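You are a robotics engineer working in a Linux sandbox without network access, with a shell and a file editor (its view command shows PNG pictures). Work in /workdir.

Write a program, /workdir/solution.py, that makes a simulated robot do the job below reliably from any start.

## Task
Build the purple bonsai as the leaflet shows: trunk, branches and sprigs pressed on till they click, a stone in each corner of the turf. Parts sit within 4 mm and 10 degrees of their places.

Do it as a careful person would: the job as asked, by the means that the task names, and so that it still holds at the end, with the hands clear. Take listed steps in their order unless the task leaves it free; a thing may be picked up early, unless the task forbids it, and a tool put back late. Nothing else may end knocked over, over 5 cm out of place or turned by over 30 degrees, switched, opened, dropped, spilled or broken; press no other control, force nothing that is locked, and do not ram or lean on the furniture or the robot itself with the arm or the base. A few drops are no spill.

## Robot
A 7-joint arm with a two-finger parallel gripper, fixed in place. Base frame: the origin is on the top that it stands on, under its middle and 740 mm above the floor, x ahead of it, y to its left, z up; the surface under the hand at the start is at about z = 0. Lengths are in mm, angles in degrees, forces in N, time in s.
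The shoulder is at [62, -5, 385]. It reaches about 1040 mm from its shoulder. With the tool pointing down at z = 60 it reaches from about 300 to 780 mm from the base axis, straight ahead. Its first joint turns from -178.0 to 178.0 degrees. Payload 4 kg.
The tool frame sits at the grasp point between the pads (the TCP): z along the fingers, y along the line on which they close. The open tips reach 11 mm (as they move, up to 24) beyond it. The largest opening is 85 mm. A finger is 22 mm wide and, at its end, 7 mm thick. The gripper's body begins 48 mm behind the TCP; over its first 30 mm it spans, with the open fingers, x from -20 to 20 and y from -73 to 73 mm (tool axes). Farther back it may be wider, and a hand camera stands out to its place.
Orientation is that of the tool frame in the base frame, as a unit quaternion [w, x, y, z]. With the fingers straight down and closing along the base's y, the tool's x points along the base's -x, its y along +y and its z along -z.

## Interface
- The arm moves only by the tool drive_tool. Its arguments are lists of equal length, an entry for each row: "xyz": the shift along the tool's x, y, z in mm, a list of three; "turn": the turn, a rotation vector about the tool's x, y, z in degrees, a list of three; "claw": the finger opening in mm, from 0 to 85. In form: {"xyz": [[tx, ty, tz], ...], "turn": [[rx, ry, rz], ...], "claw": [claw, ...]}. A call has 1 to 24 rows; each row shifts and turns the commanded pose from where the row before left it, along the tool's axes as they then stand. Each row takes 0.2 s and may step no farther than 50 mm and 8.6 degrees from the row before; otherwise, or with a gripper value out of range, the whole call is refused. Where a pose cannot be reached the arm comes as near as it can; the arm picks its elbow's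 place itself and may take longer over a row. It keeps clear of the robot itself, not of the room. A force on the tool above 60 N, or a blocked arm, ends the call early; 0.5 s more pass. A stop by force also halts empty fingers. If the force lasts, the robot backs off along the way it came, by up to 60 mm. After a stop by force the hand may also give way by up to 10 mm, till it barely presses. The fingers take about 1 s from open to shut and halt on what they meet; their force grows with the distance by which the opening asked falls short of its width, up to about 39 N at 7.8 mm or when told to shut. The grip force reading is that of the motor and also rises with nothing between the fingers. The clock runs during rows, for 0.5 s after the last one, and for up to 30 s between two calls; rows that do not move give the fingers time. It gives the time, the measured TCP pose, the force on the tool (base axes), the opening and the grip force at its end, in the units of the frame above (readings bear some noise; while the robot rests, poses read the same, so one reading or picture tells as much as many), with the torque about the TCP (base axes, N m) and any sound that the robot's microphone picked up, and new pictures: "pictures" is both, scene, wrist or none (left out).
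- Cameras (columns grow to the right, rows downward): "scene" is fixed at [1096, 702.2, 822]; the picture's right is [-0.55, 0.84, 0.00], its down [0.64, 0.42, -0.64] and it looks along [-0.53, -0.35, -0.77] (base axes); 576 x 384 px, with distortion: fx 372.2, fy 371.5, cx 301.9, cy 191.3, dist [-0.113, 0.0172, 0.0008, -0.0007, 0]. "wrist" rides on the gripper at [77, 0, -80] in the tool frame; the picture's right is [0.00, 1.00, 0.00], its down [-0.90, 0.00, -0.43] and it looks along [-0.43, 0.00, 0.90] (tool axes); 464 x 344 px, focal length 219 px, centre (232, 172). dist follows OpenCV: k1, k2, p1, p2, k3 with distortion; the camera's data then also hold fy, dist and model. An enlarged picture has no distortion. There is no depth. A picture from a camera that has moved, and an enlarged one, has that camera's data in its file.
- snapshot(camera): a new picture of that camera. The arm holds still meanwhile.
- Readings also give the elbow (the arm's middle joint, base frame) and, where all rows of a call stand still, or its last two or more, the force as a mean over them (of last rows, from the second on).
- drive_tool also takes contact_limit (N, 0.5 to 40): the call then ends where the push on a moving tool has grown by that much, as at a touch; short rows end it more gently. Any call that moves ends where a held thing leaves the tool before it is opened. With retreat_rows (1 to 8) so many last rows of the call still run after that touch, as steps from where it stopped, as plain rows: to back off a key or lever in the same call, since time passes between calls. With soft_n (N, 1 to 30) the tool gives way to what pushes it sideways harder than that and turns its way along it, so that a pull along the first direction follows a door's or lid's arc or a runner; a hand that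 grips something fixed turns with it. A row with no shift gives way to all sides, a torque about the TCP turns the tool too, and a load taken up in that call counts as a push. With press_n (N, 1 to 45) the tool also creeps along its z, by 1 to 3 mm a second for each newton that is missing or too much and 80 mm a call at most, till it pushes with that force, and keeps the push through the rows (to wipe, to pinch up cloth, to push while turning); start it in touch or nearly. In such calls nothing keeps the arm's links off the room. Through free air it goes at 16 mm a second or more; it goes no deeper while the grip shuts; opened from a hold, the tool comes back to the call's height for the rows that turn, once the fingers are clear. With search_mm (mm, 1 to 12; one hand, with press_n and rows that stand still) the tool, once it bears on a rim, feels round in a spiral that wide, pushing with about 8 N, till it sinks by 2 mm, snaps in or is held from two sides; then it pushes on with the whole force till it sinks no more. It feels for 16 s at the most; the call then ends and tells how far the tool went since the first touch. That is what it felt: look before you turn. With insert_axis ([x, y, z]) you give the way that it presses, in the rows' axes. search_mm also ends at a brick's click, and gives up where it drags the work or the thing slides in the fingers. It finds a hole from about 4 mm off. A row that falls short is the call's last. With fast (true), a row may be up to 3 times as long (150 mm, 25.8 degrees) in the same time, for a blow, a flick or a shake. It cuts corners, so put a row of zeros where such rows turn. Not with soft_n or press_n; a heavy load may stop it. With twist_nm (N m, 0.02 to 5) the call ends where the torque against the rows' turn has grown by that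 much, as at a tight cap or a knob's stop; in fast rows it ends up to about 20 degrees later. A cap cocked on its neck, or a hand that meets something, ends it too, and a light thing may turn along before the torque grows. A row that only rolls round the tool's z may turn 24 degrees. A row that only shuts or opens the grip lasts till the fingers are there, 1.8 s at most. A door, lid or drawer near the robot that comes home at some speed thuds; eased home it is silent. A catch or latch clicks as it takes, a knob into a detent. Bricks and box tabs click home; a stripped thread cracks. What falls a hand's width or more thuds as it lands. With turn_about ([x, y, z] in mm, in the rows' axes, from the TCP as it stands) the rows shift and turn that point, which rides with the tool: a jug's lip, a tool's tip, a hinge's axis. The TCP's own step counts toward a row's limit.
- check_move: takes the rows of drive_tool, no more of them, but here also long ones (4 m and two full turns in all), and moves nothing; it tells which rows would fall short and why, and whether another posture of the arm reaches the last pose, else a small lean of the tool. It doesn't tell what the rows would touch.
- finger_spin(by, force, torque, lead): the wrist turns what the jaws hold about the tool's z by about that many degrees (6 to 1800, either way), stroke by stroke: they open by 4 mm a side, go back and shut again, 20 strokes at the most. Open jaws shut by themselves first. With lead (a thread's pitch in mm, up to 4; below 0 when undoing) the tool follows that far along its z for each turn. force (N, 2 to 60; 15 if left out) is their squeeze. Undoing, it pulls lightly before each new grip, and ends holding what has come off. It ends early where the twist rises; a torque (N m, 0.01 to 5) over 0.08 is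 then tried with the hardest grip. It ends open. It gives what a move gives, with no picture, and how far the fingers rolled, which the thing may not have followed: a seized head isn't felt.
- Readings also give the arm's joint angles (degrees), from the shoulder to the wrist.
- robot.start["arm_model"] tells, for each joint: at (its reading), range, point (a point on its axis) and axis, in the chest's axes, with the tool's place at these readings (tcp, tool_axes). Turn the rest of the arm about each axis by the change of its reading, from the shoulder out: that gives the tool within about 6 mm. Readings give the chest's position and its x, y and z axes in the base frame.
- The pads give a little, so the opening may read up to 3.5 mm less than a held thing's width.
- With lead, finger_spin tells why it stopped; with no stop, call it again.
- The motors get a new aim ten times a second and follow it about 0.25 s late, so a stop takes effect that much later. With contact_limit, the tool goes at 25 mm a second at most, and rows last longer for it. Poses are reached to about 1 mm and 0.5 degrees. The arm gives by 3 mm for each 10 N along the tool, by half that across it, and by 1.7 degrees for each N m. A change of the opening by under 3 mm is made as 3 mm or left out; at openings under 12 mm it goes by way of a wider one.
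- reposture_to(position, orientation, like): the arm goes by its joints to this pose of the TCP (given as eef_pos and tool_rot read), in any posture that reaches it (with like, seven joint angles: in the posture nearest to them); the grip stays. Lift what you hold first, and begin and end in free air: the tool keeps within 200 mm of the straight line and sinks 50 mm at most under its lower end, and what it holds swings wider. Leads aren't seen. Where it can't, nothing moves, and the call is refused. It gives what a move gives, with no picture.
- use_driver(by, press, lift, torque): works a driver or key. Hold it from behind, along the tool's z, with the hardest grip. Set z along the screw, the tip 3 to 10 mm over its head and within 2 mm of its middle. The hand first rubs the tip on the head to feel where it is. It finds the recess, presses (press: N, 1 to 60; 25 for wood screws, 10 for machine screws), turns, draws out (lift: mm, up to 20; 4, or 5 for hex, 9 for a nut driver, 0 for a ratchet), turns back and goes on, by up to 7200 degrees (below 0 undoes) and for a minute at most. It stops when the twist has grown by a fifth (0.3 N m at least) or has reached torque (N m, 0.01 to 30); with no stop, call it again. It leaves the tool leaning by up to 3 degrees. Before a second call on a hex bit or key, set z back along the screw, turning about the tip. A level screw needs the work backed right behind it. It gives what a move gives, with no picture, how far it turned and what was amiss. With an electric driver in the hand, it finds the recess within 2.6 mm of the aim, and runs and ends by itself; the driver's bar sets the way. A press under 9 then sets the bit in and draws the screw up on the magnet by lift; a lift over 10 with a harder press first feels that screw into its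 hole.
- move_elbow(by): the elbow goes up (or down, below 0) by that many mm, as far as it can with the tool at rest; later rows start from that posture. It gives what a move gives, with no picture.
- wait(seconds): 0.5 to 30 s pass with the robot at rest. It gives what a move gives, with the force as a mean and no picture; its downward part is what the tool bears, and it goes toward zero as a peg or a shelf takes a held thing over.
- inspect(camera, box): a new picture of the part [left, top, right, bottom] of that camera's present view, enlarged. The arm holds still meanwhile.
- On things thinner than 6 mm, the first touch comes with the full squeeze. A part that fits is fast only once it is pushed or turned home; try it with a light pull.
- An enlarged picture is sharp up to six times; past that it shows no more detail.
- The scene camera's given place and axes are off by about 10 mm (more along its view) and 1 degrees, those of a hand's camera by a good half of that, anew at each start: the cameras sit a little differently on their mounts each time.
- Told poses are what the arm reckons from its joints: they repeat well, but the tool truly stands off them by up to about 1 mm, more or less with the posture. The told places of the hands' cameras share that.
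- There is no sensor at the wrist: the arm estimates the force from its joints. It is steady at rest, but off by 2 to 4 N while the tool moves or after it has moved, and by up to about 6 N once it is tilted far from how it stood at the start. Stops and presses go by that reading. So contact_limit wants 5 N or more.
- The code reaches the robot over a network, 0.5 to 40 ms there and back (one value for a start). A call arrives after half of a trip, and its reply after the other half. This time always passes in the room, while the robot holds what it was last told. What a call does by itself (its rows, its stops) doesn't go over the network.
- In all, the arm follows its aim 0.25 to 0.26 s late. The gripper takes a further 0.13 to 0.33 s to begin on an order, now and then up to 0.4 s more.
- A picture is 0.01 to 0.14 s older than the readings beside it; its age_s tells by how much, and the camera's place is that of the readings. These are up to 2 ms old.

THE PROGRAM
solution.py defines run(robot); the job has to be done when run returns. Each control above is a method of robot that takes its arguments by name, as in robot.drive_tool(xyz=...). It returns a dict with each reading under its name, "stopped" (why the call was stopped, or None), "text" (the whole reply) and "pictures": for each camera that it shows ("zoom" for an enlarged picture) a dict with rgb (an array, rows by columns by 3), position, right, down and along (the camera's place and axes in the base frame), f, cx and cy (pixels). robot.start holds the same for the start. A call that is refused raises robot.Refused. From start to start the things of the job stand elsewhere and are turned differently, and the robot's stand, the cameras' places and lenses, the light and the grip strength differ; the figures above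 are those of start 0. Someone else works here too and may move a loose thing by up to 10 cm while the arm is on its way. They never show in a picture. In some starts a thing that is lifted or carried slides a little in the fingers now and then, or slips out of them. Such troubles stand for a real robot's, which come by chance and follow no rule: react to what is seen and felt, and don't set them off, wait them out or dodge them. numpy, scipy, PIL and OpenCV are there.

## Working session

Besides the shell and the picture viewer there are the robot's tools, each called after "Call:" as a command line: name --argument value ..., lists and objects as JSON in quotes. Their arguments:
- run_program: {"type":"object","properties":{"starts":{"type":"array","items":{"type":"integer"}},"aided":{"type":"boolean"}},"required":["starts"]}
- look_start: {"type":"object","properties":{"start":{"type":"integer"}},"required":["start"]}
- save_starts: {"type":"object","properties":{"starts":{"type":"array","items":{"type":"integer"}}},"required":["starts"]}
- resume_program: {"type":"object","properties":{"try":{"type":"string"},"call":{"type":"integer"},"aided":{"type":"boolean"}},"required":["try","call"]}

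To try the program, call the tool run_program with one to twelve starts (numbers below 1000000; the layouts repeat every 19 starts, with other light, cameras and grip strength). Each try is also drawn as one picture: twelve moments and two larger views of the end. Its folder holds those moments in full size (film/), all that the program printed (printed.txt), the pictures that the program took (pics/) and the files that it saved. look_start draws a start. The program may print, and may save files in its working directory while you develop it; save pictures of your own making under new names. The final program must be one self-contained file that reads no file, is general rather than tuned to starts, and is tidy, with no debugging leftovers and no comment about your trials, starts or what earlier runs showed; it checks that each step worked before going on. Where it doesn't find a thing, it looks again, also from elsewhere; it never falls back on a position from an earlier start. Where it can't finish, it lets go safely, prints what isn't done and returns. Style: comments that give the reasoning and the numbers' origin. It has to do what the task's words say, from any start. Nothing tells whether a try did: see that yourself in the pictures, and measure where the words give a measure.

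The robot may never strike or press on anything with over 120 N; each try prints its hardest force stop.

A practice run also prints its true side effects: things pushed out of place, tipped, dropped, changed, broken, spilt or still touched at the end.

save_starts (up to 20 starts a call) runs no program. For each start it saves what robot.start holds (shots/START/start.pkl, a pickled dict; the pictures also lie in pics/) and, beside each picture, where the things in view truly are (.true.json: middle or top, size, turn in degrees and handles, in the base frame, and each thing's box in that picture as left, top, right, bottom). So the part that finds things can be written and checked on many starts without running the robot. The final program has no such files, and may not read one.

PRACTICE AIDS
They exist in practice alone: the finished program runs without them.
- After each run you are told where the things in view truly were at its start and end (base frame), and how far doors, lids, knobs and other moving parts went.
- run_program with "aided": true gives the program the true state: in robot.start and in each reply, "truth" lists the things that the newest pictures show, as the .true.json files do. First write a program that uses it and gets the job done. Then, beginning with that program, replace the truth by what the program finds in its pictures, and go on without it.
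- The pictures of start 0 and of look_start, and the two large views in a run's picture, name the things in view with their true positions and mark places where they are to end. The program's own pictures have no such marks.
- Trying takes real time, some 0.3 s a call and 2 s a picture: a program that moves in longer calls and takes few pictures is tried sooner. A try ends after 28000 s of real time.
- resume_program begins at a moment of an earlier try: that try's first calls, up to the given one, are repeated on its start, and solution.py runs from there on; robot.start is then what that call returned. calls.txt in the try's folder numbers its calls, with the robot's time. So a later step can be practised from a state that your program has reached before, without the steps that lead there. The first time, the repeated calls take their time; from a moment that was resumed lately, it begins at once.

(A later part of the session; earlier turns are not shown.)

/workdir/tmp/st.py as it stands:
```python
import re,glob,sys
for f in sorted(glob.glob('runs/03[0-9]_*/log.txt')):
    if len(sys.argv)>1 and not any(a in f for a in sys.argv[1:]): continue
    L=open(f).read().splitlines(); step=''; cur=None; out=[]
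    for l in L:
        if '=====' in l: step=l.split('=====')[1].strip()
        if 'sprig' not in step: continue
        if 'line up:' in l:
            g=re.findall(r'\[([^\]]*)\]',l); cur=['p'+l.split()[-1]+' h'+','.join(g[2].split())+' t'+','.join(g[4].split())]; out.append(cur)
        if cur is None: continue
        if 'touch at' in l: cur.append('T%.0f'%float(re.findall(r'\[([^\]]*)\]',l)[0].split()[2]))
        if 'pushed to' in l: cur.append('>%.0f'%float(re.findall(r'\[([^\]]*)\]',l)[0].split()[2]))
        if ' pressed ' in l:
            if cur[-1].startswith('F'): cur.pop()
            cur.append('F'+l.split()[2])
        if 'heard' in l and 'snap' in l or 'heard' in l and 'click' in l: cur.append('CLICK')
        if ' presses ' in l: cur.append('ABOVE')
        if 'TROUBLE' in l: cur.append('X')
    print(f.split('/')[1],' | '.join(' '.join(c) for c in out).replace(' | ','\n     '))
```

Call:
run_program --starts '[23,25,45,37,48,54]' --aided true

```text
start 23: the program ran to its end; ended at 2417 s after 1475 calls; force stops 0; side effects: tree sprig3 is still touched; picture: runs/033_start23/film.png
truly, at the start (base frame, mm): tree planter middle [520.0, 240.0, 41.0], turned 180.0 degrees; marble stone middle [659.0, 390.0, 10.0], turned -128.0 degrees; marble stone middle [531.0, 350.0, 10.0], turned -101.0 degrees; marble stone middle [576.0, 97.0, 10.0], turned -64.0 degrees; marble stone middle [448.0, 359.0, 10.0], turned -104.0 degrees; wrapped trunk middle [902.0, 431.0, 41.0], turned -173.0 degrees; long branch middle [857.0, 260.0, 50.0], turned 171.0 degrees; short branch middle [751.0, 315.0, 40.0], turned -98.0 degrees; forked branch middle [747.0, 168.0, 33.0], turned -31.0 degrees; round sprig middle [599.0, 459.0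, 21.0], turned -85.0 degrees; round sprig middle [84.0, 305.0, 21.0], turned 18.0 degrees; round sprig middle [353.0, 306.0, 21.0], turned -48.0 degrees; round sprig middle [192.0, 316.0, 35.0], turned 137.0 degrees; round sprig middle [197.0, 182.0, 35.0], turned -79.0 degrees; round sprig middle [432.0, 460.0, 21.0], turned 137.0 degrees; round sprig middle [273.0, 206.0, 35.0], turned -165.0 degrees
truly, at the end (base frame, mm): tree planter middle [521.0, 240.0, 41.0], turned -180.0 degrees; marble stone middle [447.0, 206.0, 66.0], turned 178.0 degrees; marble stone middle [594.0, 273.0, 66.0], turned -178.0 degrees; marble stone middle [446.0, 274.0, 66.0], turned 178.0 degrees; marble stone middle [594.0, 207.0, 66.0], turned 178.0 degrees; wrapped trunk middle [530.0, 223.0, 153.0], turned 179.0 degrees; long branch middle [619.0, 239.0, 163.0], turned 179.0 degrees; short branch middle [449.0, 241.0, 182.0], turned 180.0 degrees; forked branch middle [533.0, 164.0, 203.0], turned -180.0 degrees; round sprig middle [534.0, 126.0, 240.0], turned 45.0 degrees; round sprig middle [449.0, 275.0, 231.0], turned 44.0 degrees; round sprig middle [473.0, 342.0, 413.0], turned -103.0 degrees; round sprig middle [502.0, 168.0, 259.0], turned 78.0 degrees; round sprig middle [622.0, 204.0, 219.0], turned -41.0 degrees; round sprig middle [629.0, 272.0, 213.0], turned 44.0 degrees; round sprig middle [564.0, 172.0, 255.0], turned 42.0 degrees
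Stopped: no sprig is to be found
1 left, 10 mishaps

start 25: the program ran to its end; ended at 462 s after 277 calls; force stops 0; side effects: none; picture: runs/033_start25/film.png
truly, at the start (base frame, mm): tree planter middle [537.0, -198.0, 41.0], turned 135.0 degrees; marble stone middle [496.0, -11.0, 10.0], turned 170.0 degrees; marble stone middle [641.0, -94.0, 10.0], turned 35.0 degrees; marble stone middle [407.0, -282.0, 10.0], turned 3.0 degrees; marble stone middle [588.0, -54.0, 10.0], turned 151.0 degrees; wrapped trunk middle [813.0, -563.0, 43.0], turned -160.0 degrees; long branch middle [815.0, -431.0, 50.0], turned 125.0 degrees; short branch middle [905.0, -298.0, 33.0], turned 167.0 degrees; forked branch middle [607.0, -412.0, 25.0], turned 12.0 degrees; round sprig middle [401.0, -97.0, 21.0], turned 109.0 degrees; round sprig middle [544.0, 57.0, 21.0], turned -31.0 degrees; round sprig middle [426.0, 243.0, 21.0], turned 59.0 degrees; round sprig middle [443.0, 47.0, 35.0], turned -13.0 degrees; round sprig middle [363.0, 260.0, 21.0], turned 161.0 degrees; round sprig middle [226.0, -81.0, 21.0], turned 80.0 degrees; round sprig middle [322.0, 6.0, 36.0], turned -40.0 degrees
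truly, at the end (base frame, mm): tree planter middle [537.0, -198.0, 41.0], turned 135.0 degrees; marble stone middle [461.0, -170.0, 66.0], turned 136.0 degrees; marble stone middle [614.0, -226.0, 66.0], turned 132.0 degrees; marble stone middle [566.0, -274.0, 66.0], turned 131.0 degrees; marble stone middle [509.0, -123.0, 66.0], turned 133.0 degrees; wrapped trunk middle [830.0, -594.0, 41.0], turned -156.0 degrees; long branch middle [814.0, -431.0, 50.0], turned 125.0 degrees; short branch middle [905.0, -298.0, 33.0], turned 167.0 degrees; forked branch middle [607.0, -412.0, 25.0], turned 12.0 degrees; round sprig middle [401.0, -97.0, 21.0], turned 109.0 degrees; round sprig middle [544.0, 57.0, 21.0], turned -31.0 degrees; round sprig middle [426.0, 243.0, 21.0], turned 59.0 degrees; round sprig middle [443.0, 47.0, 35.0], turned -13.0 degrees; round sprig middle [363.0, 260.0, 21.0], turned 161.0 degrees; round sprig middle [226.0, -81.0, 21.0], turned 80.0 degrees; round sprig middle [322.0, 6.0, 36.0], turned -40.0 degrees
Stopped: matmul: Input operand 1 has a mismatch in its core dimension 0, with gufunc signature (n?,k),(k,m?)->(n?,m?) (size 4 is different from 0)
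14 left, 10 mishaps

start 45: the program ran to its end; ended at 1942 s after 1217 calls; force stops 0; side effects: none; picture: runs/033_start45/film.png
truly, at the start (base frame, mm): tree planter middle [527.0, 196.0, 41.0], turned -180.0 degrees; marble stone middle [524.0, 310.0, 10.0], turned -151.0 degrees; marble stone middle [637.0, 57.0, 10.0], turned -100.0 degrees; marble stone middle [495.0, 53.0, 10.0], turned 151.0 degrees; marble stone middle [410.0, 348.0, 10.0], turned 126.0 degrees; wrapped trunk middle [811.0, 309.0, 44.0], turned 11.0 degrees; long branch middle [786.0, 196.0, 32.0], turned 180.0 degrees; short branch middle [976.0, 281.0, 30.0], turned -23.0 degrees; forked branch middle [890.0, -6.0, 23.0], turned -129.0 degrees; round sprig middle [399.0, 136.0, 21.0], turned -163.0 degrees; round sprig middle [377.0, 316.0, 21.0], turned -9.0 degrees; round sprig middle [167.0, 371.0, 21.0], turned -154.0 degrees; round sprig middle [56.0, 366.0, 21.0], turned -68.0 degrees; round sprig middle [496.0, 402.0, 21.0], turned -133.0 degrees; round sprig middle [226.0, 226.0, 35.0], turned 55.0 degrees; round sprig middle [322.0, 201.0, 35.0], turned 165.0 degrees
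truly, at the end (base frame, mm): tree planter middle [527.0, 196.0, 41.0], turned -180.0 degrees; marble stone middle [455.0, 163.0, 66.0], turned 178.0 degrees; marble stone middle [601.0, 230.0, 66.0], turned -180.0 degrees; marble stone middle [601.0, 163.0, 66.0], turned 180.0 degrees; marble stone middle [454.0, 228.0, 66.0], turned 178.0 degrees; wrapped trunk middle [536.0, 179.0, 153.0], turned -180.0 degrees; long branch middle [625.0, 197.0, 163.0], turned -180.0 degrees; short branch middle [456.0, 196.0, 182.0], turned -180.0 degrees; forked branch middle [541.0, 121.0, 203.0], turned -179.0 degrees; round sprig middle [453.0, 162.0, 237.0], turned -128.0 degrees; round sprig middle [572.0, 129.0, 255.0], turned 108.0 degrees; round sprig middle [634.0, 230.0, 213.0], turned 65.0 degrees; round sprig middle [677.0, 197.0, 201.0], turned 17.0 degrees; round sprig middle [541.0, 82.0, 240.0], turned -141.0 degrees; round sprig middle [629.0, 162.0, 219.0], turned 6.0 degrees; round sprig middle [537.0, 208.0, 260.0], turned -135.0 degrees
0 left, 1 mishaps

start 37: the program ran to its end; ended at 244 s after 126 calls; force stops 0; side effects: none; picture: runs/033_start37/film.png
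truly, at the start (base frame, mm): tree planter middle [272.0, 494.0, 41.0], turned -58.0 degrees; marble stone middle [19.0, 604.0, 10.0], turned 49.0 degrees; marble stone middle [177.0, 703.0, 10.0], turned 27.0 degrees; marble stone middle [191.0, 376.0, 10.0], turned 29.0 degrees; marble stone middle [103.0, 579.0, 10.0], turned -42.0 degrees; wrapped trunk middle [649.0, 669.0, 34.0], turned -25.0 degrees; long branch middle [460.0, 749.0, 50.0], turned -145.0 degrees; short branch middle [389.0, 874.0, 32.0], turned 86.0 degrees; forked branch middle [423.0, 612.0, 29.0], turned -46.0 degrees; round sprig middle [14.0, 310.0, 35.0], turned 111.0 degrees; round sprig middle [-87.0, 489.0, 21.0], turned -142.0 degrees; round sprig middle [-15.0, 372.0, 35.0], turned -99.0 degrees; round sprig middle [141.0, 318.0, 35.0], turned -98.0 degrees; round sprig middle [62.0, 447.0, 21.0], turned 16.0 degrees; round sprig middle [-119.0, 213.0, 21.0], turned -82.0 degrees; round sprig middle [211.0, 286.0, 21.0], turned 19.0 degrees
truly, at the end (base frame, mm): tree planter middle [272.0, 494.0, 41.0], turned -58.0 degrees; marble stone middle [19.0, 604.0, 10.0], turned 49.0 degrees; marble stone middle [177.0, 703.0, 10.0], turned 27.0 degrees; marble stone middle [191.0, 376.0, 10.0], turned 29.0 degrees; marble stone middle [103.0, 579.0, 10.0], turned -42.0 degrees; wrapped trunk middle [649.0, 669.0, 34.0], turned -25.0 degrees; long branch middle [460.0, 749.0, 50.0], turned -145.0 degrees; short branch middle [389.0, 874.0, 32.0], turned 86.0 degrees; forked branch middle [423.0, 612.0, 29.0], turned -46.0 degrees; round sprig middle [14.0, 310.0, 35.0], turned 111.0 degrees; round sprig middle [-87.0, 489.0, 21.0], turned -142.0 degrees; round sprig middle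 [-15.0, 372.0, 35.0], turned -99.0 degrees; round sprig middle [141.0, 318.0, 35.0], turned -98.0 degrees; round sprig middle [62.0, 447.0, 21.0], turned 16.0 degrees; round sprig middle [-119.0, 213.0, 21.0], turned -82.0 degrees; round sprig middle [211.0, 286.0, 21.0], turned 19.0 degrees
Stopped: the parts are not to be found
18 left, 3 mishaps

start 48: the program ran to its end; ended at 2550 s after 1570 calls; force stops 0; side effects: tree sprig2 is still touched; picture: runs/033_start48/film.png
truly, at the start (base frame, mm): tree planter middle [520.0, 140.0, 41.0], turned 180.0 degrees; marble stone middle [603.0, -2.0, 10.0], turned -165.0 degrees; marble stone middle [485.0, -7.0, 10.0], turned -69.0 degrees; marble stone middle [534.0, 348.0, 10.0], turned 99.0 degrees; marble stone middle [556.0, 291.0, 10.0], turned -142.0 degrees; wrapped trunk middle [929.0, 325.0, 45.0], turned 122.0 degrees; long branch middle [769.0, 81.0, 32.0], turned -58.0 degrees; short branch middle [764.0, 344.0, 32.0], turned 73.0 degrees; forked branch middle [639.0, 305.0, 20.0], turned 84.0 degrees; round sprig middle [418.0, 355.0, 21.0], turned -20.0 degrees; round sprig middle [355.0, 181.0, 21.0], turned -45.0 degrees; round sprig middle [139.0, 363.0, 21.0], turned -19.0 degrees; round sprig middle [468.0, 263.0, 21.0], turned -55.0 degrees; round sprig middle [302.0, 358.0, 21.0], turned -72.0 degrees; round sprig middle [63.0, 229.0, 30.0], turned -92.0 degrees; round sprig middle [258.0, -17.0, 21.0], turned -85.0 degrees
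truly, at the end (base frame, mm): tree planter middle [520.0, 140.0, 41.0], turned -180.0 degrees; marble stone middle [447.0, 106.0, 66.0], turned 178.0 degrees; marble stone middle [445.0, 173.0, 66.0], turned -179.0 degrees; marble stone middle [595.0, 106.0, 66.0], turned 177.0 degrees; marble stone middle [595.0, 174.0, 66.0], turned 178.0 degrees; wrapped trunk middle [529.0, 123.0, 153.0], turned 178.0 degrees; long branch middle [618.0, 137.0, 163.0], turned 178.0 degrees; short branch middle [449.0, 142.0, 182.0], turned 179.0 degrees; forked branch middle [531.0, 64.0, 203.0], turned 178.0 degrees; round sprig middle [629.0, 171.0, 213.0], turned 26.0 degrees; round sprig middle [476.0, 258.0, 407.0], turned 67.0 degrees; round sprig middle [404.0, 143.0, 218.0], turned 41.0 degrees; round sprig middle [621.0, 103.0, 219.0], turned -19.0 degrees; round sprig middle [562.0, 71.0, 255.0], turned 15.0 degrees; round sprig middle [449.0, 176.0, 231.0], turned -36.0 degrees; round sprig middle [531.0, 152.0, 260.0], turned 62.0 degrees
Stopped: no sprig is to be found
1 left, 10 mishaps

start 54: the program ran to its end; ended at 2405 s after 1496 calls; force stops 0; side effects: tree sprig8 on the floor; tree sprig7 is still touched; picture: runs/033_start54/film.png
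truly, at the start (base frame, mm): tree planter middle [520.0, 240.0, 41.0], turned 180.0 degrees; marble stone middle [659.0, 96.0, 10.0], turned -9.0 degrees; marble stone middle [348.0, 108.0, 10.0], turned 42.0 degrees; marble stone middle [613.0, 341.0, 10.0], turned 5.0 degrees; marble stone middle [437.0, 69.0, 10.0], turned -150.0 degrees; wrapped trunk middle [839.0, 132.0, 40.0], turned -73.0 degrees; long branch middle [853.0, 307.0, 50.0], turned 174.0 degrees; short branch middle [943.0, 410.0, 33.0], turned 174.0 degrees; forked branch middle [718.0, 179.0, 36.0], turned 83.0 degrees; round sprig middle [623.0, 403.0, 21.0], turned -89.0 degrees; round sprig middle [252.0, 468.0, 21.0], turned -82.0 degrees; round sprig middle [210.0, 208.0, 35.0], turned -177.0 degrees; round sprig middle [512.0, 426.0, 21.0], turned 171.0 degrees; round sprig middle [104.0, 413.0, 35.0], turned 116.0 degrees; round sprig middle [202.0, 325.0, 35.0], turned 124.0 degrees; round sprig middle [160.0, 151.0, 35.0], turned -34.0 degrees
truly, at the end (base frame, mm): tree planter middle [520.0, 240.0, 41.0], turned -180.0 degrees; marble stone middle [594.0, 274.0, 66.0], turned 176.0 degrees; marble stone middle [446.0, 205.0, 66.0], turned 176.0 degrees; marble stone middle [446.0, 272.0, 66.0], turned 178.0 degrees; marble stone middle [594.0, 206.0, 66.0], turned 177.0 degrees; wrapped trunk middle [529.0, 223.0, 153.0], turned 179.0 degrees; long branch middle [618.0, 240.0, 163.0], turned -180.0 degrees; short branch middle [449.0, 240.0, 182.0], turned 180.0 degrees; forked branch middle [533.0, 164.0, 203.0], turned -180.0 degrees; round sprig middle [502.0, 168.0, 259.0], turned -3.0 degrees; round sprig middle [670.0, 240.0, 201.0], turned -175.0 degrees; round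 sprig middle [530.0, 252.0, 260.0], turned 90.0 degrees; round sprig middle [622.0, 206.0, 219.0], turned 49.0 degrees; round sprig middle [564.0, 172.0, 255.0], turned 31.0 degrees; round sprig middle [533.0, 126.0, 240.0], turned 2.0 degrees; round sprig middle [471.0, 338.0, 418.0], turned -128.0 degrees
Stopped: no sprig is to be found
2 left, 10 mishaps
```

```bash
cd /workdir; for s in 23 25 37 45 48 54; do echo "== $s"; grep -n "TROUBLE" runs/033_start$s/log.txt | cut -c1-150; done; grep -A14 Traceback runs/033_start25/log.txt | head -24 | cut -c1-170; grep -v "reposture_to\|dq \|wait\|route\|drive_tool" runs/033_start37/log.txt | cut -c1-220 | head -24
```

```text
== 23
827: 615 TROUBLE the long branch does not click
1968:1398 TROUBLE the sprig is not to be made out in the fingers
2160:1527 TROUBLE the sprig is not to be made out in the fingers
2211:1568 TROUBLE the sprig is not where it was
2299:1647 TROUBLE no sprig is to be found
2401:1747 TROUBLE no sprig is to be found
2503:1848 TROUBLE no sprig is to be found
2605:1946 TROUBLE no sprig is to be found
2836:2161 TROUBLE no sprig is to be found
2940:2262 TROUBLE no sprig is to be found
== 25
527: 353 TROUBLE the arm was stopped on its way (it met something)
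531: 354 TROUBLE matmul: Input operand 1 has a mismatch in its core dimension 0, with gufunc signature (n?,k),(k,m?)->(n?,m?) (size 4 is different fro
550: 357 TROUBLE matmul: Input operand 1 has a mismatch in its core dimension 0, with gufunc signature (n?,k),(k,m?)->(n?,m?) (size 4 is different fro
569: 359 TROUBLE matmul: Input operand 1 has a mismatch in its core dimension 0, with gufunc signature (n?,k),(k,m?)->(n?,m?) (size 4 is different fro
588: 361 TROUBLE matmul: Input operand 1 has a mismatch in its core dimension 0, with gufunc signature (n?,k),(k,m?)->(n?,m?) (size 4 is different fro
607: 363 TROUBLE matmul: Input operand 1 has a mismatch in its core dimension 0, with gufunc signature (n?,k),(k,m?)->(n?,m?) (size 4 is different fro
627: 366 TROUBLE matmul: Input operand 1 has a mismatch in its core dimension 0, with gufunc signature (n?,k),(k,m?)->(n?,m?) (size 4 is different fro
646: 368 TROUBLE matmul: Input operand 1 has a mismatch in its core dimension 0, with gufunc signature (n?,k),(k,m?)->(n?,m?) (size 4 is different fro
666: 371 TROUBLE matmul: Input operand 1 has a mismatch in its core dimension 0, with gufunc signature (n?,k),(k,m?)->(n?,m?) (size 4 is different fro
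685: 373 TROUBLE matmul: Input operand 1 has a mismatch in its core dimension 0, with gufunc signature (n?,k),(k,m?)->(n?,m?) (size 4 is different fro
== 37
63:  44 TROUBLE the planter could not be measured
162: 163 TROUBLE no place to look from
255: 261 TROUBLE no place to look from
== 45
908: 530 TROUBLE the arm was stopped on its way (the held thing left the tool; the commanded pose is now the measured one)
== 48
1216: 786 TROUBLE the sprig is not to be made out in the fingers
1417: 913 TROUBLE the sprig has been moved
1877:1251 TROUBLE the sprig is not where it was
2430:1680 TROUBLE the sprig is not where it was
2528:1767 TROUBLE no sprig is to be found
2618:1850 TROUBLE no sprig is to be found
2708:1926 TROUBLE no sprig is to be found
2798:2001 TROUBLE no sprig is to be found
2888:2079 TROUBLE no sprig is to be found
3135:2318 TROUBLE no sprig is to be found
== 54
928: 653 TROUBLE the short branch has slipped out of the fingers
2079:1453 TROUBLE the sprig is not where it was
2193:1551 TROUBLE the sprig has been moved
2382:1690 TROUBLE the sprig is not where it was
2468:1779 TROUBLE no sprig is to be found
2570:1890 TROUBLE no sprig is to be found
2672:1993 TROUBLE no sprig is to be found
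2772:2099 TROUBLE no sprig is to be found
2874:2209 TROUBLE no sprig is to be found
2978:2319 TROUBLE no sprig is to be found
 354 Traceback (most recent call last):
  File "solution.py", line 2586, in attempt
    self.recover()
    ~~~~~~~~~~~~^^
  File "solution.py", line 2308, in recover
    self.lay_down()
    ~~~~~~~~~~~~~^^
  File "solution.py", line 2292, in lay_down
    rest = rests[self.bring(rests, np.r_[onward, 40 + risk, 46 + more_risk])]
                 ~~~~~~~~~~^^^^^^^^^^^^^^^^^^^^^^^^^^^^^^^^^^^^^^^^^^^^^^^^^
  File "solution.py", line 2269, in bring
    tools = goals @ inv(held.pose)
            ~~~~~~^~~~~~~~~~~~~~~~
ValueError: matmul: Input operand 1 has a mismatch in its core dimension 0, with gufunc signature (n?,k),(k,m?)->(n?,m?) (size 4 is different from 0)

--
 357 Traceback (most recent call last):
  File "solution.py", line 2586, in attempt
    self.recover()
    ~~~~~~~~~~~~^^
  File "solution.py", line 2308, in recover
    self.lay_down()
    ~~~~~~~~~~~~~^^
  File "solution.py", line 2292, in lay_down
   4 picture 1 cal f305
   8 picture 2 cal f389
  15 picture 3 cal f336
  21 picture 4 cal f427
  30 picture 5 cal f336
  44 picture 6 cal f306
  44 planter [263.6 458.8   0. ] -59.496285199701525 match 0.10565110565110565 [-2.5  2.3] mount [ 74.9   3.3 -85. ]
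  44 TROUBLE the planter could not be measured
  50 picture 7 cal f306
  55 picture 8 cal f387
  68 picture 9 cal f335
  75 picture 10 cal f426
  79 picture 11 cal f336
  84 picture 12 cal f306
  85 planter [272.1 494.   -0.1] -58.20685319555355 match 0.7896414342629482 [-11.8  11.7] mount [ 77.3  -4.8 -80.2]
  87 picture 13 near f219
  92    REFUSED hop [ 81.   14.2   0.5 108.9 -12.7  72.2  29.8] [ 87.7  15.2   0.1 105.9 -11.   73.1  65.3]
  92    REFUSED hop [ 81.   14.2   0.5 108.9 -12.7  72.2  29.8] [ 84.4  14.7   0.3 107.4 -11.9  72.6  47.5]
  93    REFUSED hop [ 80.9  14.7  -2.  107.8 -11.6  72.5  37.5] [ 84.4  14.7   0.3 107.4 -11.9  72.6  47.5]
  96 picture 14 near f219
 163 TROUBLE no place to look from
 180 picture 15 cal f305
 185 picture 16 cal f389
 188 picture 17 cal f336
```

```bash
cd /workdir && python tmp/st.py 033 | cut -c1-200; cat sh.sh
```

```text
033_start23 p120 h69 t73 T9 >-1 CLICK F9
     p128 h75 t53 T10 >0 CLICK F9
     p136 h71 t73 T10 CLICK >-0
     p144 h65 t55 T11 >2 CLICK F9
     p152 h69 t83 T10 >0 F9 CLICK F13
     p160 h61 t69 T8 >0 CLICK F9
     p173 h52 t13 T10 >5 CLICK >-2
     p181 h66 t44 CLICK T0 X
     p197 h67 t44 T10 CLICK >-1 X X X X X X X X
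033_start25 
033_start37 
033_start45 p130 h64 t84 T9 >2 F9 CLICK F13
     p138 h73 t43 CLICK T-0
     p146 h67 t60 T10 >10 T11 >11 T1 F9 CLICK F13
     p154 h50 t92 T11 >7 >-0 F9 CLICK F13
     p162 h69 t80 T11 >10 >1 F9 CLICK F13
     p170 h70 t63 T2 F9 CLICK F13
     p178 h27 t0 T9 >8 >-0 F9 CLICK F13
     p186 h51 t40 T9 >9 T12 >12 T2 F9 CLICK F13
     p200 h74 t88 T1 F9 CLICK F13
     p212 h57 t82 T10 >7 CLICK >-0
033_start48 p125 h77 t65 T1 CLICK F9
     p133 h75 t38 T1 F9 CLICK F13 X
     p148 h68 t60 T10 >0 F9 CLICK F13
     p156 h50 t83 T9 >1 CLICK
     p164 h69 t72 T2 F22 CLICK F28
     p172 h56 t55 T8 >-0 CLICK F9 X
     p191 h47 t45 T9 >2 CLICK F9
     p199 h45 t48 T6 >-2 F9 CLICK F13
     p213 h53 t52 CLICK T1 X X X X X X X
033_start54 p129 h69 t70 T0 CLICK F9
     p137 h69 t64 T10 >2 CLICK F9
     p145 h68 t67 T10 CLICK >-1
     p153 h26 t91 T11 >2 CLICK F9
     p161 h76 t95 T10 >6 CLICK >0
     p169 h71 t77 T10 >1 CLICK F9
     p181 h62 t103 T10 >1 CLICK F9 X X
     p219 h69 t87 T1 CLICK F9 X X X X X X X
#!/bin/bash
# sh.sh RUN from to [width]: log between two times
awk -v a=$2 -v b=$3 '$1>=a && $1<=b' runs/$1*/log.txt | grep -vE "^ *[0-9]+ +(dq|route|wait|in hand tries|reposture_to|picture|STATE)" | sed 's/np.float64//g; s/array//g; s/joints allow a turn about the tool.s z of: \[[^]]*\]//; s/; the commanded pose is now the measured one//' | cut -c1-${4:-190}
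```

```bash
cd /workdir && ./sh.sh 033_start23 1490 1600 170 | grep -v "^ *[0-9]* *\(stock\|ranks\)" | cut -c1-175; grep -n "picture" runs/033_start23/log.txt | awk '$2>=1490 && $2<=1570' | awk '{printf "%s:%s:%s ",$2,$4,$5}'
```

```text
1490 drive_tool {} -> t1682 [442.2, 286.5, 258.5] F[-0.1, 0.3, -2.1] w47.1 
1491 drive_tool {} -> t1685 [417.0, 327.7, 306.9] F[-0.7, 0.5, -0.5] w47.1 
1491 ===== sprig 3 on the short branch
1502 located match 0.92 52
1502    truth [353.0, 306.0, 21.0] -48.0 90 err [ 0.3 -0.5 -0.1] az -49 tilt 90
1502 pick 0 seat 336 both 0 best inf
1503 detour 6.7 37 206
1505 drive_tool {} -> t1704 [359.2, 379.4, 149.9] F[-0.3, 1.4, -1.0] w62.4 
1509 grip 7 cost 6.7 width 48.0 z in part [-0.2 -0.9 -0.3] at [ 5.1 16.5 47.6] z [ 0.6 -0.1 -0.8]
1511 sharpened 0.6 0.0 match 0.93 80
1511    truth [353.0, 306.0, 21.0] -48.0 90 err [-0.1 -1.  -0.1] az -49 tilt 90
1511 drive_tool {} -> t1715 [313.5, 303.6, 67.2] F[-0.3, 1.5, -2.4] w62.4 
1513 drive_tool {'contact_limit': 7} -> t1717 [334.7, 298.9, 36.6] F[0.2, -0.5, -0.3] w62.4 
1515 drive_tool {} -> t1719 [334.5, 299.1, 37.8] F[-0.3, -0.6, 2.6] w37.2 
1518 drive_tool {'contact_limit': 25} -> t1722 [354.7, 299.4, 70.9] F[1.4, 0.6, -2.9] w37.2 
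1520 in hand [0. 0. 0.] [ 26.9 -38.8 -17.1] match 1.00 1
1520    truth [374.0, 304.0, 54.0] -49.0 89 err [-1.   1.3 -0. ] az 130 tilt 90
1524 drive_tool {'contact_limit': 8} -> t1727 [334.3, 300.3, 37.5] F[0.9, 0.6, 1.3] w37.2 
1525 drive_tool {} -> t1728 [334.3, 300.5, 36.5] F[0.7, 0.6, -0.1] w47.1 
1527 drive_tool {} -> t1730 [295.3, 309.0, 94.5] F[0.6, 1.4, -2.5] w47.1 
1527 TROUBLE the sprig is not to be made out in the fingers
1568 TROUBLE the sprig is not where it was
```

View /workdir/runs/033_start23/film.png

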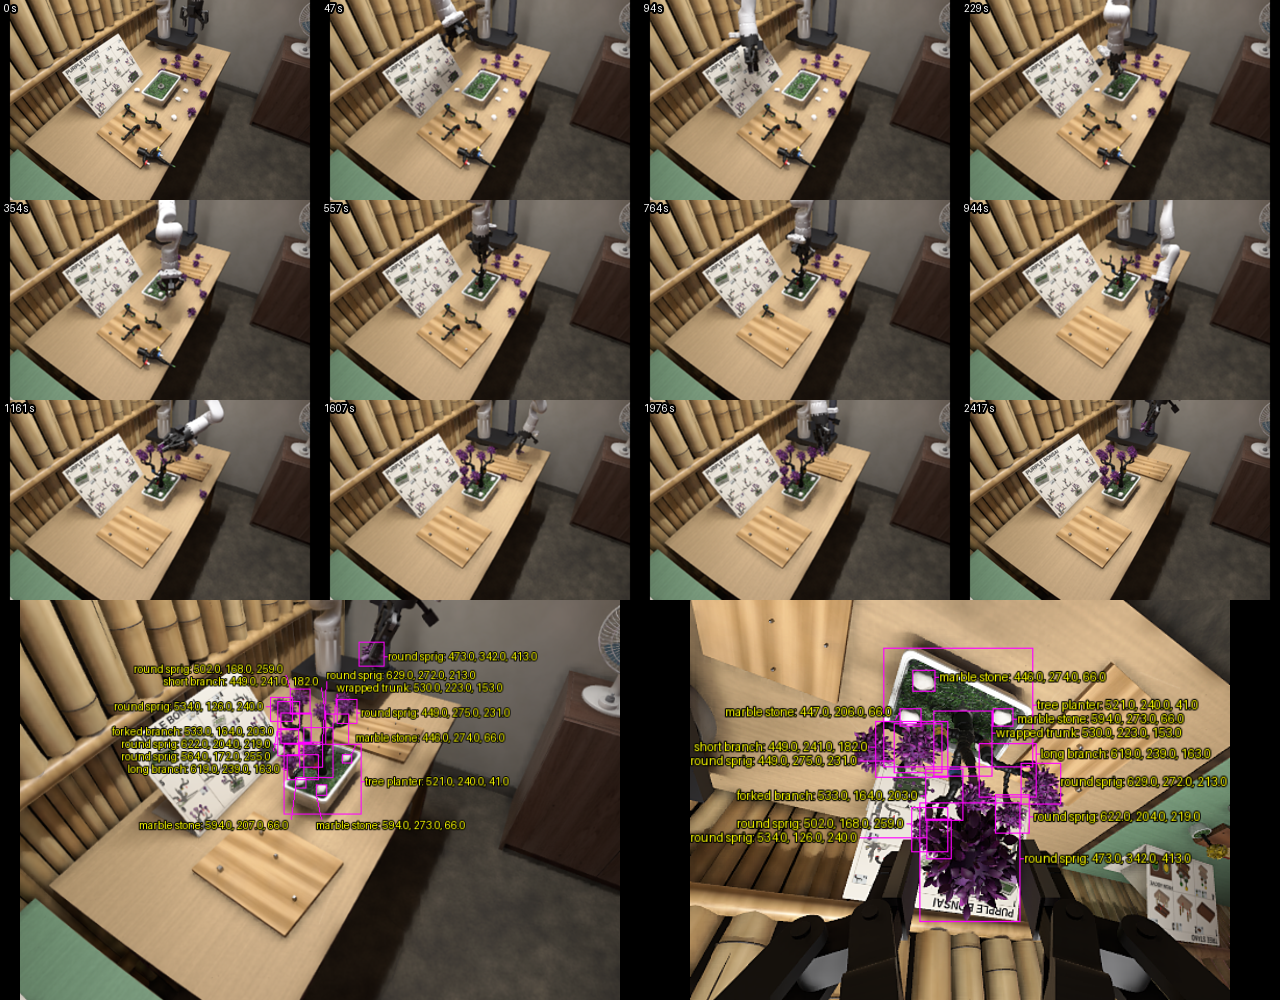

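```bash
cd /workdir && f() { ./sh.sh $1 $2 $3 165 | grep -v "^ *[0-9]* *\(ranks\)" ; echo; }; f 033_start23 1380 1398 | tail -9; f 033_start48 770 786 | tail -9; f 033_start48 1205 1251 | tail -18;  f 033_start48 1625 1680 | tail -16
```

```text
1385 drive_tool {} -> t1559 [103.3, 294.6, 34.6] F[3.3, 1.0, 3.8] w32.7 
1389 drive_tool {'contact_limit': 25} -> t1563 [103.5, 294.4, 72.9] F[1.4, 2.4, -0.5] w32.7 
1391 in hand [0. 0. 0.] [ 51.8 107.3 -16.1] match 0.00 0
1391    truth [81.0, 305.0, 59.0] 8.0 90 err [ 3.8  1.4 -0.1] az 18 tilt 90
1395 drive_tool {'contact_limit': 8} -> t1568 [103.4, 294.4, 34.5] F[0.7, 2.3, 4.7] w32.7 
1396 drive_tool {} -> t1569 [103.5, 294.3, 34.5] F[0.7, 2.7, -1.8] w47.1 
1398 drive_tool {} -> t1572 [138.5, 296.0, 93.2] F[1.0, 1.9, -0.3] w47.1 
1398 TROUBLE the sprig is not to be made out in the fingers

 776 drive_tool {} -> t939 [129.3, 348.4, 37.5] F[3.4, 1.7, 1.6] w32.1 
 779 drive_tool {'contact_limit': 25} -> t943 [129.0, 349.0, 76.9] F[4.4, 1.7, -1.2] w32.1 
 781 in hand [0. 0. 0.] [101.4   0.1 -27.2] match 0.56 16
 781    truth [139.0, 365.0, 60.0] -18.0 90 err [-1.1 -0.8  0.2] az 162 tilt 90
 784 drive_tool {'contact_limit': 8} -> t948 [129.5, 349.5, 37.4] F[0.2, 2.6, 0.9] w32.1 
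 785 drive_tool {} -> t949 [129.7, 349.3, 36.4] F[1.0, 1.7, -1.1] w46.7 
 786 drive_tool {} -> t951 [107.8, 336.4, 101.8] F[2.2, 2.2, 0.0] w46.7 
 786 TROUBLE the sprig is not to be made out in the fingers

1208 aimed [0. 0. 0.]
1210 drive_tool {} -> t1402 [623.9, 179.7, 241.6] F[5.0, 5.1, 1.1] w32.7 
1213 drive_tool {'contact_limit': 6} -> t1405 [624.4, 178.4, 234.1] F[4.2, 0.5, -1.1] w42.9  | stopped in row 10: the force on the tool changed by as much as was ask
1213 touch at [ 1.3 -1.3  7.9]
1215 drive_tool {'press_n': 7, 'insert_axis': [0.9999420272471939, -0.01066498745589578, 0.0014833028476614052]} -> t1406 [624.5, 178.3, 225.7] F[5.5, 1.5, 5.1] w43.
1215 pushed to [ 1.4 -1.4 -0.5]
1218 drive_tool {'press_n': 9, 'insert_axis': [0.9999659830595636, -0.008248107557563722, 3.8018933428862756e-05]} -> t1408 [624.5, 178.1, 224.8] F[3.1, 0.3, 9.4] w4
1218 pressed 9 2.6 [0. 0. 0.]
1219 drive_tool {} -> t1409 [624.5, 178.2, 224.9] F[3.8, 1.4, 7.1] w43.5 
1221 drive_tool {} -> t1410 [624.5, 178.2, 224.9] F[4.1, 1.3, 5.6] w43.5 
1222 drive_tool {} -> t1412 [624.5, 178.0, 224.9] F[3.2, 4.4, 0.9] w47.2 
1223 drive_tool {} -> t1414 [590.2, 242.3, 222.8] F[6.2, 4.0, -0.7] w47.2 
1223 ===== sprig 3 on the long branch
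1229 stock [] 5
1236 stock [] 5
1251 stock [('sprig', 469, 265, 21, 90)] 5
1251 TROUBLE the sprig is not where it was

1629 drive_tool {'contact_limit': 6} -> t1873 [417.8, 307.6, 42.0] F[2.2, -0.3, 0.4] w36.5  | stopped in row 15: the force on the tool changed by as much as was aske
1630 laid down at [ 0.1 -0.5  0.8] [437.3 278.5  21.5] [-0.5  0.9  0. ] tilt 90
1631 drive_tool {} -> t1875 [417.8, 307.6, 42.0] F[2.2, -0.2, 0.0] w46.7 
1633 drive_tool {} -> t1877 [416.4, 312.3, 112.0] F[2.2, 0.6, 2.1] w47.2 
1646 stock [] 0
1661 stock [] 0
1680 stock [] 0
1680 TROUBLE the sprig is not where it was
```

```bash
cd /workdir && f() { ./sh.sh $1 $2 $3 165 | grep -v "^ *[0-9]* *\(ranks\)" ; echo; }; f 033_start54 1385 1453 | tail -22;  f 033_start54 1630 1690 | tail -16; grep -h "heard" runs/033_start54/log.txt | grep -v "snap" | cut -c1-200
```

```text
1404 drive_tool {'contact_limit': 6} -> t1615 [760.9, 52.9, 41.2] F[-2.1, 0.5, 0.2] w35.3  | stopped in row 15: the force on the tool changed by as much as was asked
1405 laid down at [-0.3  0.3  2.8] [732.4  69.9  21.5] [ 0.9 -0.5  0. ] tilt 90
1406 drive_tool {} -> t1617 [761.0, 52.8, 41.1] F[-1.9, 0.5, 0.0] w47.7 
1409 drive_tool {} -> t1620 [726.7, 53.7, 102.4] F[-1.9, -0.6, -1.6] w47.7 
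1426 stock [] 3
1434 stock [] 2
1453 stock [] 2
1453 TROUBLE the sprig is not where it was

1636 drive_tool {'contact_limit': 6} -> t1843 [359.9, 62.1, 40.1] F[-0.8, -0.1, 2.6] w35.3 
1637 laid down at [-0.4  0.3 -1.3] [384.4  41.1  21.5] [-0.9  0.5  0. ] tilt 90
1638 drive_tool {} -> t1845 [359.9, 62.0, 40.3] F[-1.0, -0.2, 3.0] w47.7 
1641 drive_tool {} -> t1847 [393.7, 43.1, 98.6] F[-2.2, 1.3, 2.1] w48.1 
1652 stock [] 0
1669 stock [] 0
1690 stock [] 0
1690 TROUBLE the sprig is not where it was

1370 drive_tool {} -> t1580 [355.3, 343.0, 143.7] F[-2.0, 1.3, -1.0] w61.9 joints allow a turn about the tool's z of: [170.0, -260.0] | heard: thud
1548 drive_tool {} -> t1742 [369.5, 486.5, 151.1] F[-0.4, 0.0, 0.6] w56.7 joints allow a turn about the tool's z of: [290.0, -100.0] | heard: thud
1549 reposture_to {} -> t1744 [372.5, 454.0, 107.9] F[-1.6, 1.8, 0.7] w56.7 heard: thud
```

```bash
cd /workdir && f() { ./sh.sh $1 $2 $3 $4 | grep -v "^ *[0-9]* *\(ranks\)" ; echo; }; f 033_start23 1360 1384 150| grep "pick\|detour\|grip "; f 033_start48 750 775 150 | grep "pick\|detour\|grip ";  f 033_start25 300 354 230 | tail -24; grep -B4 -A1 "TROUBLE the arm was" runs/033_start25/log.txt | cut -c1-250; grep -h "pick \|detour" runs/033_start{23,45,48,54}/log.txt | awk '$2=="pick"{n++} $2=="detour"{d++} END{print n,d}'; grep -c "laid down" runs/033_start*/log.txt
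```

```text
1375 pick 10 seat 336 both 0 best inf
1377 detour 6.7 62 208
1380 grip 27 cost 6.7 width 45.0 z in part [ 0.3 -1.  -0.1] at [ 1.4 19.2 47.2] z [-0.5 -0.  -0.9]
 766 pick 28 seat 480 both 2 best 6.6
 771 grip 631 cost 6.6 width 42.0 z in part [ 0.2 -0.9 -0.3] at [-4.2 15.7 47.3] z [ 0.3  0.2 -0.9]
 327    truth [461.0, -170.0, 66.0] 136.0 0 err [ 0.2 -0.  -0.9] az 136 tilt 0
 327 ===== trunk
 338 trunk [((1.23), (0.28), ([ 808., -561.,   48.])), ((1.45), (0.62), ([ 812., -562.,   44.]))]
 338 stock [('trunk', 812, -562, 44, 83)] 14
 338 located match 0.62 448
 338    truth [813.0, -563.0, 43.0] -160.0 83 err [ 0.3 -0.2  0.4] az -160 tilt 83
 339 pick 18 seat 634 both 10 best 4.8
 339 drive_tool {} -> t391 [761.1, -488.5, 155.8] F[-1.4, -2.4, -0.5] w33.3 
 343 grip 1252 cost 4.8 width 21.0 z in part [-0.4 -0.6 -0.7] at [50.4 14.5 94.8] z [ 0.4 -0.5 -0.8]
 344 sharpened 0.1 0.0 match 0.60 651
 344    truth [813.0, -563.0, 43.0] -160.0 83 err [ 0.3 -0.3  0.4] az -160 tilt 83
 344 drive_tool {} -> t401 [750.6, -554.4, 81.1] F[-0.6, -2.4, 0.1] w33.3 
 345 drive_tool {'contact_limit': 7} -> t404 [765.0, -573.6, 51.7] F[0.0, -1.4, 1.8] w33.3 
 346 drive_tool {} -> t405 [765.1, -573.6, 52.0] F[-0.2, -1.6, 2.3] w20.7 
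 349 drive_tool {'contact_limit': 25} -> t408 [765.4, -573.7, 92.2] F[-0.6, -3.0, -0.4] w20.7 
 350 in hand [-0.  -0.3  0. ] [ 0.5 -0.4  0.4] match 0.62 162
 350    truth [813.0, -563.0, 83.0] -160.0 83 err [ 0.4 -0.5  0.9] az -160 tilt 83
 351 watch [ 0.5 -0.2  0. ] 0.0 match 0.64 140
 351 bring [1.3] 0 False
 353 TROUBLE the arm was stopped on its way (it met something)
 354 drive_tool {'contact_limit': 15} -> t413 [797.1, -610.0, 332.7] F[-2.1, -3.8, -0.9] w20.7 
 354 TROUBLE matmul: Input operand 1 has a mismatch in its core dimension 0, with gufunc signature (n?,k),(k,m?)->(n?,m?) (size 4 is different from 0)
 354 Traceback (most recent call last):

 351 bring [1.3] 0 False
 351 route 2 miss 0.0 [ -48.   37.   -2.  129. -103.   38.  -20.] True
 353 reposture_to {} -> t411 [799.5, -606.2, 347.2] F[-1.2, -3.4, 2.6] w20.7 
 353    dq [ 0. -0.  2. -2. -3.  3.  2.] dt 1.5 [-35.  84.   1.  26.  20.  33. -58.] [-36.  70.  -1.  24.  21.  34. -56.]
 353 TROUBLE the arm was stopped on its way (it met something)
 353 STATE trouble0 t 411.4
98 27
runs/033_start23/log.txt:4
runs/033_start25/log.txt:0
runs/033_start37/log.txt:0
runs/033_start45/log.txt:5
runs/033_start48/log.txt:7
runs/033_start54/log.txt:7
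```

```bash
cd /workdir && cat src/50_plan.py
```

```text
# ---------------------------------------------------------------- keeping clear and planning

class Trouble(Exception):
    """A step did not work as planned."""


class Refusal(Trouble):
    """The robot would not make a move."""


def faces(corners):
    """The planes (outward normal, offset) of a convex block."""
    return np.unique(ConvexHull(corners).equations.round(4), axis=0).astype(np.float32)


# The robot's own stand, measured in pictures: the plate, the foot under it, the pole and the arm's column.
STAND_BLOCKS = [faces(block((-97, 123), (-135, 220), (50, 104))), faces(drum(0, 0, -10, 60, 115, count=8)),
                faces(drum(-55, 175, 100, 1500, 45, count=8))]
STAND_BALLS = loop_balls([(-89, -127, 96), (115, -127, 96), (115, 212, 96), (-89, 212, 96)], 8, 16)
COLUMN = faces(drum(60, 0, 100, 440, 62, count=8))


class Obstacles:
    """What the robot has to keep clear of: convex blocks and balls. Gaps are told up to FAR."""

    FAR = 40.0

    def __init__(self, blocks, balls):
        self.blocks, self.balls = blocks, balls
        self.tree = cKDTree(self.balls[:, :3])

    def block_gap(self, points, radii=0.0, blocks=None):
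        """The least gap of each group of balls (groups x balls x 3) to the blocks."""
        points = points.astype(np.float32)
        gaps = np.full(len(points), self.FAR)
        middle = points.mean(1)
        size = norm(points - middle[:, None]).max(1) + np.max(radii)
        for planes in blocks or self.blocks + [COLUMN]:
            near = (middle @ planes[:, :3].T + planes[:, 3]).max(1) < size + self.FAR
            outside = np.full(points[near].shape[:2], -np.inf, np.float32)
            for plane in planes:
                np.maximum(outside, points[near] @ plane[:3] + plane[3], outside)
            gaps[near] = np.minimum(gaps[near], (outside - radii).min(1))
        return gaps

    def ball_gap(self, points, radii):
        distance, nearest = self.tree.query(points, 3, distance_upper_bound=self.FAR + np.max(radii) + 10)
        return np.minimum(((distance - np.r_[self.balls[:, 3], 0][nearest]).min(-1) - radii).min(1), self.FAR)

    def hand_gap(self, tools, opening, most=FAR):
        near = self.balls[cKDTree(tools[:, :3, 3] - 110 * tools[:, :3, 2]).query(self.balls[:, :3])[0] < 170 + most]
        return np.minimum(self.block_gap(apply(tools, hand_corners(opening))), gap_to_balls(tools, opening, near, most=most))

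    def load_gap(self, tools, load):
        points = apply(tools, load[:, :3])
        return np.minimum(self.block_gap(points, load[:, 3]), self.ball_gap(points, load[:, 3]))

    def arm_gap(self, kin, q):
        """The links, about 95 mm thick, as rows of balls."""
        tools, points, _ = kin.chain(q)
        shoulder, elbow, wrist, flange = points[:, 1], points[:, 3], points[:, 5], tools[:, :3, 3] - 255 * tools[:, :3, 2]
        upper = shoulder[:, None] + np.linspace(0.4, 1, 5)[:, None] * (elbow - shoulder)[:, None]
        fore = np.concatenate([elbow[:, None] + np.linspace(0.15, 1, 6)[:, None] * (wrist - elbow)[:, None], flange[:, None]], 1)
        return np.minimum.reduce([self.block_gap(upper, 55, self.blocks), self.block_gap(fore, 52), self.ball_gap(fore, 52)])


JOINT_WEIGHT = np.array([1.0, 1.0, 0.6, 0.8, 0.5, 0.6, 0.25])  # about how far each joint swings the hand
SWIVELS = (0, -25, 25, -55, 55)


def short_of(value, wish):
    """0 where a value is as good as wished, rising to 1 as it falls to nothing."""
    return np.clip(1 - value / wish, 0, None)


def best_postures(kin, obstacles, stations, near):
    """For tool poses that follow each other on short straight ways (stations x ways x 4 x 4): the cost of each way
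    (inf where the arm cannot go it) and the best posture at its first station."""
    q = np.stack([kin.postures(station, SWIVELS) for station in stations])
    slack = kin.slack(q).min(0)
    fine = (slack > 3) & (np.abs(q - q[0]).max((0, 3)) < 50)
    cost = np.full(fine.shape, np.inf)
    if fine.any():
        ways = q[:, fine]
        gap_left = np.min([obstacles.arm_gap(kin, postures) for postures in ways[:2]], 0)
        # A straight wrist or elbow makes small moves of the tool into large ones of the joints.
        bent = short_of(np.abs(ways[..., 5]).min(0), 25) + short_of(ways[..., 3].min(0), 25)
        cost[fine] = np.where(gap_left > 4, 2 * short_of(slack[fine], 15) + 2 * short_of(gap_left, 30) + 2 * bent
                              + np.abs(ways[0] - near) @ JOINT_WEIGHT / 300, np.inf)
    cost += np.tile(np.abs(SWIVELS), 2) / 120
    best = cost.argmin(1)
    rows = np.arange(len(best))
    return cost[rows, best], np.nan_to_num(q[0, rows, best])


BACK_OFF, LIFT = 70.0, 40.0  # the open hand comes and goes along its fingers; the full hand goes up and down


def rate_grips(kin, obstacles, tools, widths, spare, near, least=1.2, way=UP):
    """The cost of taking or leaving a thing with the hand at each of these poses, and the postures there."""
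    clear = np.full(len(tools), 8.0)
    for width in np.unique(widths):
        for back, up, opening in ([(0, 0, width), (0, 0, width + spare)] + [(b, 0, width + spare) for b in (20, 45, BACK_OFF)]
                                  + [(0, u, width) for u in (15, LIFT)]):
            rows = np.nonzero((widths == width) & (clear > least))[0]
            moved = shifted(tools[rows] @ pose([0, 0, -back]), up * way)
            over_table = apply(moved, hand_corners(opening))[..., 2].min(1, initial=99) > least
            clear[rows[~over_table]] = least
            if over_table.any():
                rows = rows[over_table]
                clear[rows] = np.minimum(clear[rows], obstacles.hand_gap(moved[over_table], opening, 8) - 0.04 * (back + up))
    cost, q = np.full(len(tools), np.inf), np.zeros((len(tools), 7))
    rows = clear > least
    if rows.any():
        at = tools[rows]
        cost[rows], q[rows] = best_postures(kin, obstacles, [at, at @ pose([0, 0, -BACK_OFF]), shifted(at, LIFT * way)], near)
    return cost + 4 * short_of(clear, 7) ** 2, q


def loose_grips(kin, obstacles, part, count=1500):
    """Random pinches on a part's holds, among those that the arm can reach and that keep the hand off the table.
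    Near the end of its reach few will do, and only fingers that point away from the shoulder."""
    way = part.middle - kin.shoulder
    far = np.clip((norm(way) - 800) / 200, 0, 1)
    random, kind, many = np.random.default_rng(part.failures), part.kind, int((20 + 50 * far) * count)
    holds = kind.holds[random.integers(len(kind.holds), size=many)]
    widths = 2 * holds[:, 3]
    fingers = heading(azimuth_of(way) + random.uniform(-1, 1, many) * (180 - 135 * far), -np.degrees(np.arcsin(random.uniform(0.15, 1, many))))
    axes = frame_zy(fingers, np.cross(UP, fingers) + 1e-6) @ axis_turns(UP, random.normal(0, 25, many) + random.choice((0, 180), many))
    upright = fingers[:, 2] < -0.9
    axes[upright] = axes[upright] @ axis_turns(UP, random.uniform(0, 360, upright.sum()))
    depth = random.uniform(3.5, 10, many)  # of the pad past the hold's middle
    tools = pose(apply(part.pose, holds[:, :3]), axes) @ pose(np.column_stack([random.uniform(-5, 5, many), 0 * depth, depth - tip_depth(widths)]))
    rows = np.nonzero((kin.slack(kin.postures(tools, (0, -40, 40))) > 3).any(1))[0][:4 * count]
    for width in np.unique(widths):
        some = rows[widths[rows] == width]
        rows = np.setdiff1d(rows, some[obstacles.block_gap(apply(tools[some], hand_corners(width + kind.spare))) < 1])
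    rows = rows[:count]
    weight_arm = norm(holds[rows, :3] - kind.middle) / 60  # far from its middle a part hangs askew
    return kind.pinches(inv(part.pose) @ tools[rows], widths[rows], 1.5 + weight_arm + short_of(depth[rows], 7))


def find_route(kin, obstacles, start, goal, opening, load=None, allowed=None):
    """Postures to go through, joint by joint, or None. Tries the shortest ways through a cloud of raised postures
    and checks only those. `allowed` says where the tool may be."""

    def gaps(q):
        tools = kin.forward(q)
        found = np.minimum(obstacles.hand_gap(tools, opening, 25), obstacles.arm_gap(kin, q))
        found = found if load is None else np.minimum(found, obstacles.load_gap(tools, load))
        return (found if allowed is None else np.where(allowed(tools[:, :3, 3]), found, -1)), tools[:, :3, 3]

    end_gaps, ends = gaps(np.array([start, goal]))

    def free(q):
        """20 mm to spare, except near an end that is itself closer than that to something."""
        found, places = gaps(q)
        return found > np.minimum(20, (end_gaps - 1.5 + 0.12 * norm(places[:, None] - ends)).min(1))

    def way_is_free(a, b):
        steps = int(np.abs(b - a) @ JOINT_WEIGHT / 1.8) + 3
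        return free(np.linspace(a, b, steps)).all()

    if way_is_free(start, goal):
        return [goal]
    random = np.random.default_rng(0)
    for count, scatter in ((50, 10), (200, 30)):
        share = np.r_[np.zeros(count // 4), np.ones(count // 4), random.random(count // 2)]
        cloud = start + share[:, None] * (goal - start)
        cloud += random.normal(0, scatter, cloud.shape) * (0.15 + 4 * share * (1 - share))[:, None]
        tools = kin.forward(cloud) @ pose(np.outer(random.uniform(0, 80, len(cloud)), -UP))
        raised = kin.refine(shifted(tools, np.outer(random.uniform(0, 10 * scatter + 130, len(cloud)), UP)), cloud, 4)[0]
        cloud[:, 1] -= np.sign(cloud[:, 1]) * random.uniform(0, scatter + 15, len(cloud))  # with a straight wrist, only the shoulder lifts the hand calmly
        cloud = np.vstack([raised, cloud[::2]])
        nodes = np.vstack([start, goal, cloud[free(cloud) & (kin.slack(cloud) > 4)]])
        length = norm((nodes[:, None] - nodes) * JOINT_WEIGHT) + 12
        length[0, 1] = length[1, 0] = 0  # no link
        known = set()
        for _ in range(3 * count):
            before = dijkstra(length, indices=1, return_predecessors=True)[1]
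            if before[0] < 0:
                break
            route = [0]
            while route[-1] != 1:
                route.append(before[route[-1]])
            for a, b in zip(route, route[1:]):
                if (a, b) not in known and not way_is_free(nodes[a], nodes[b]):
                    length[a, b] = length[b, a] = 0
                    break
                known.add((a, b))
            else:
                return list(nodes[route[1:]])
    return None
```

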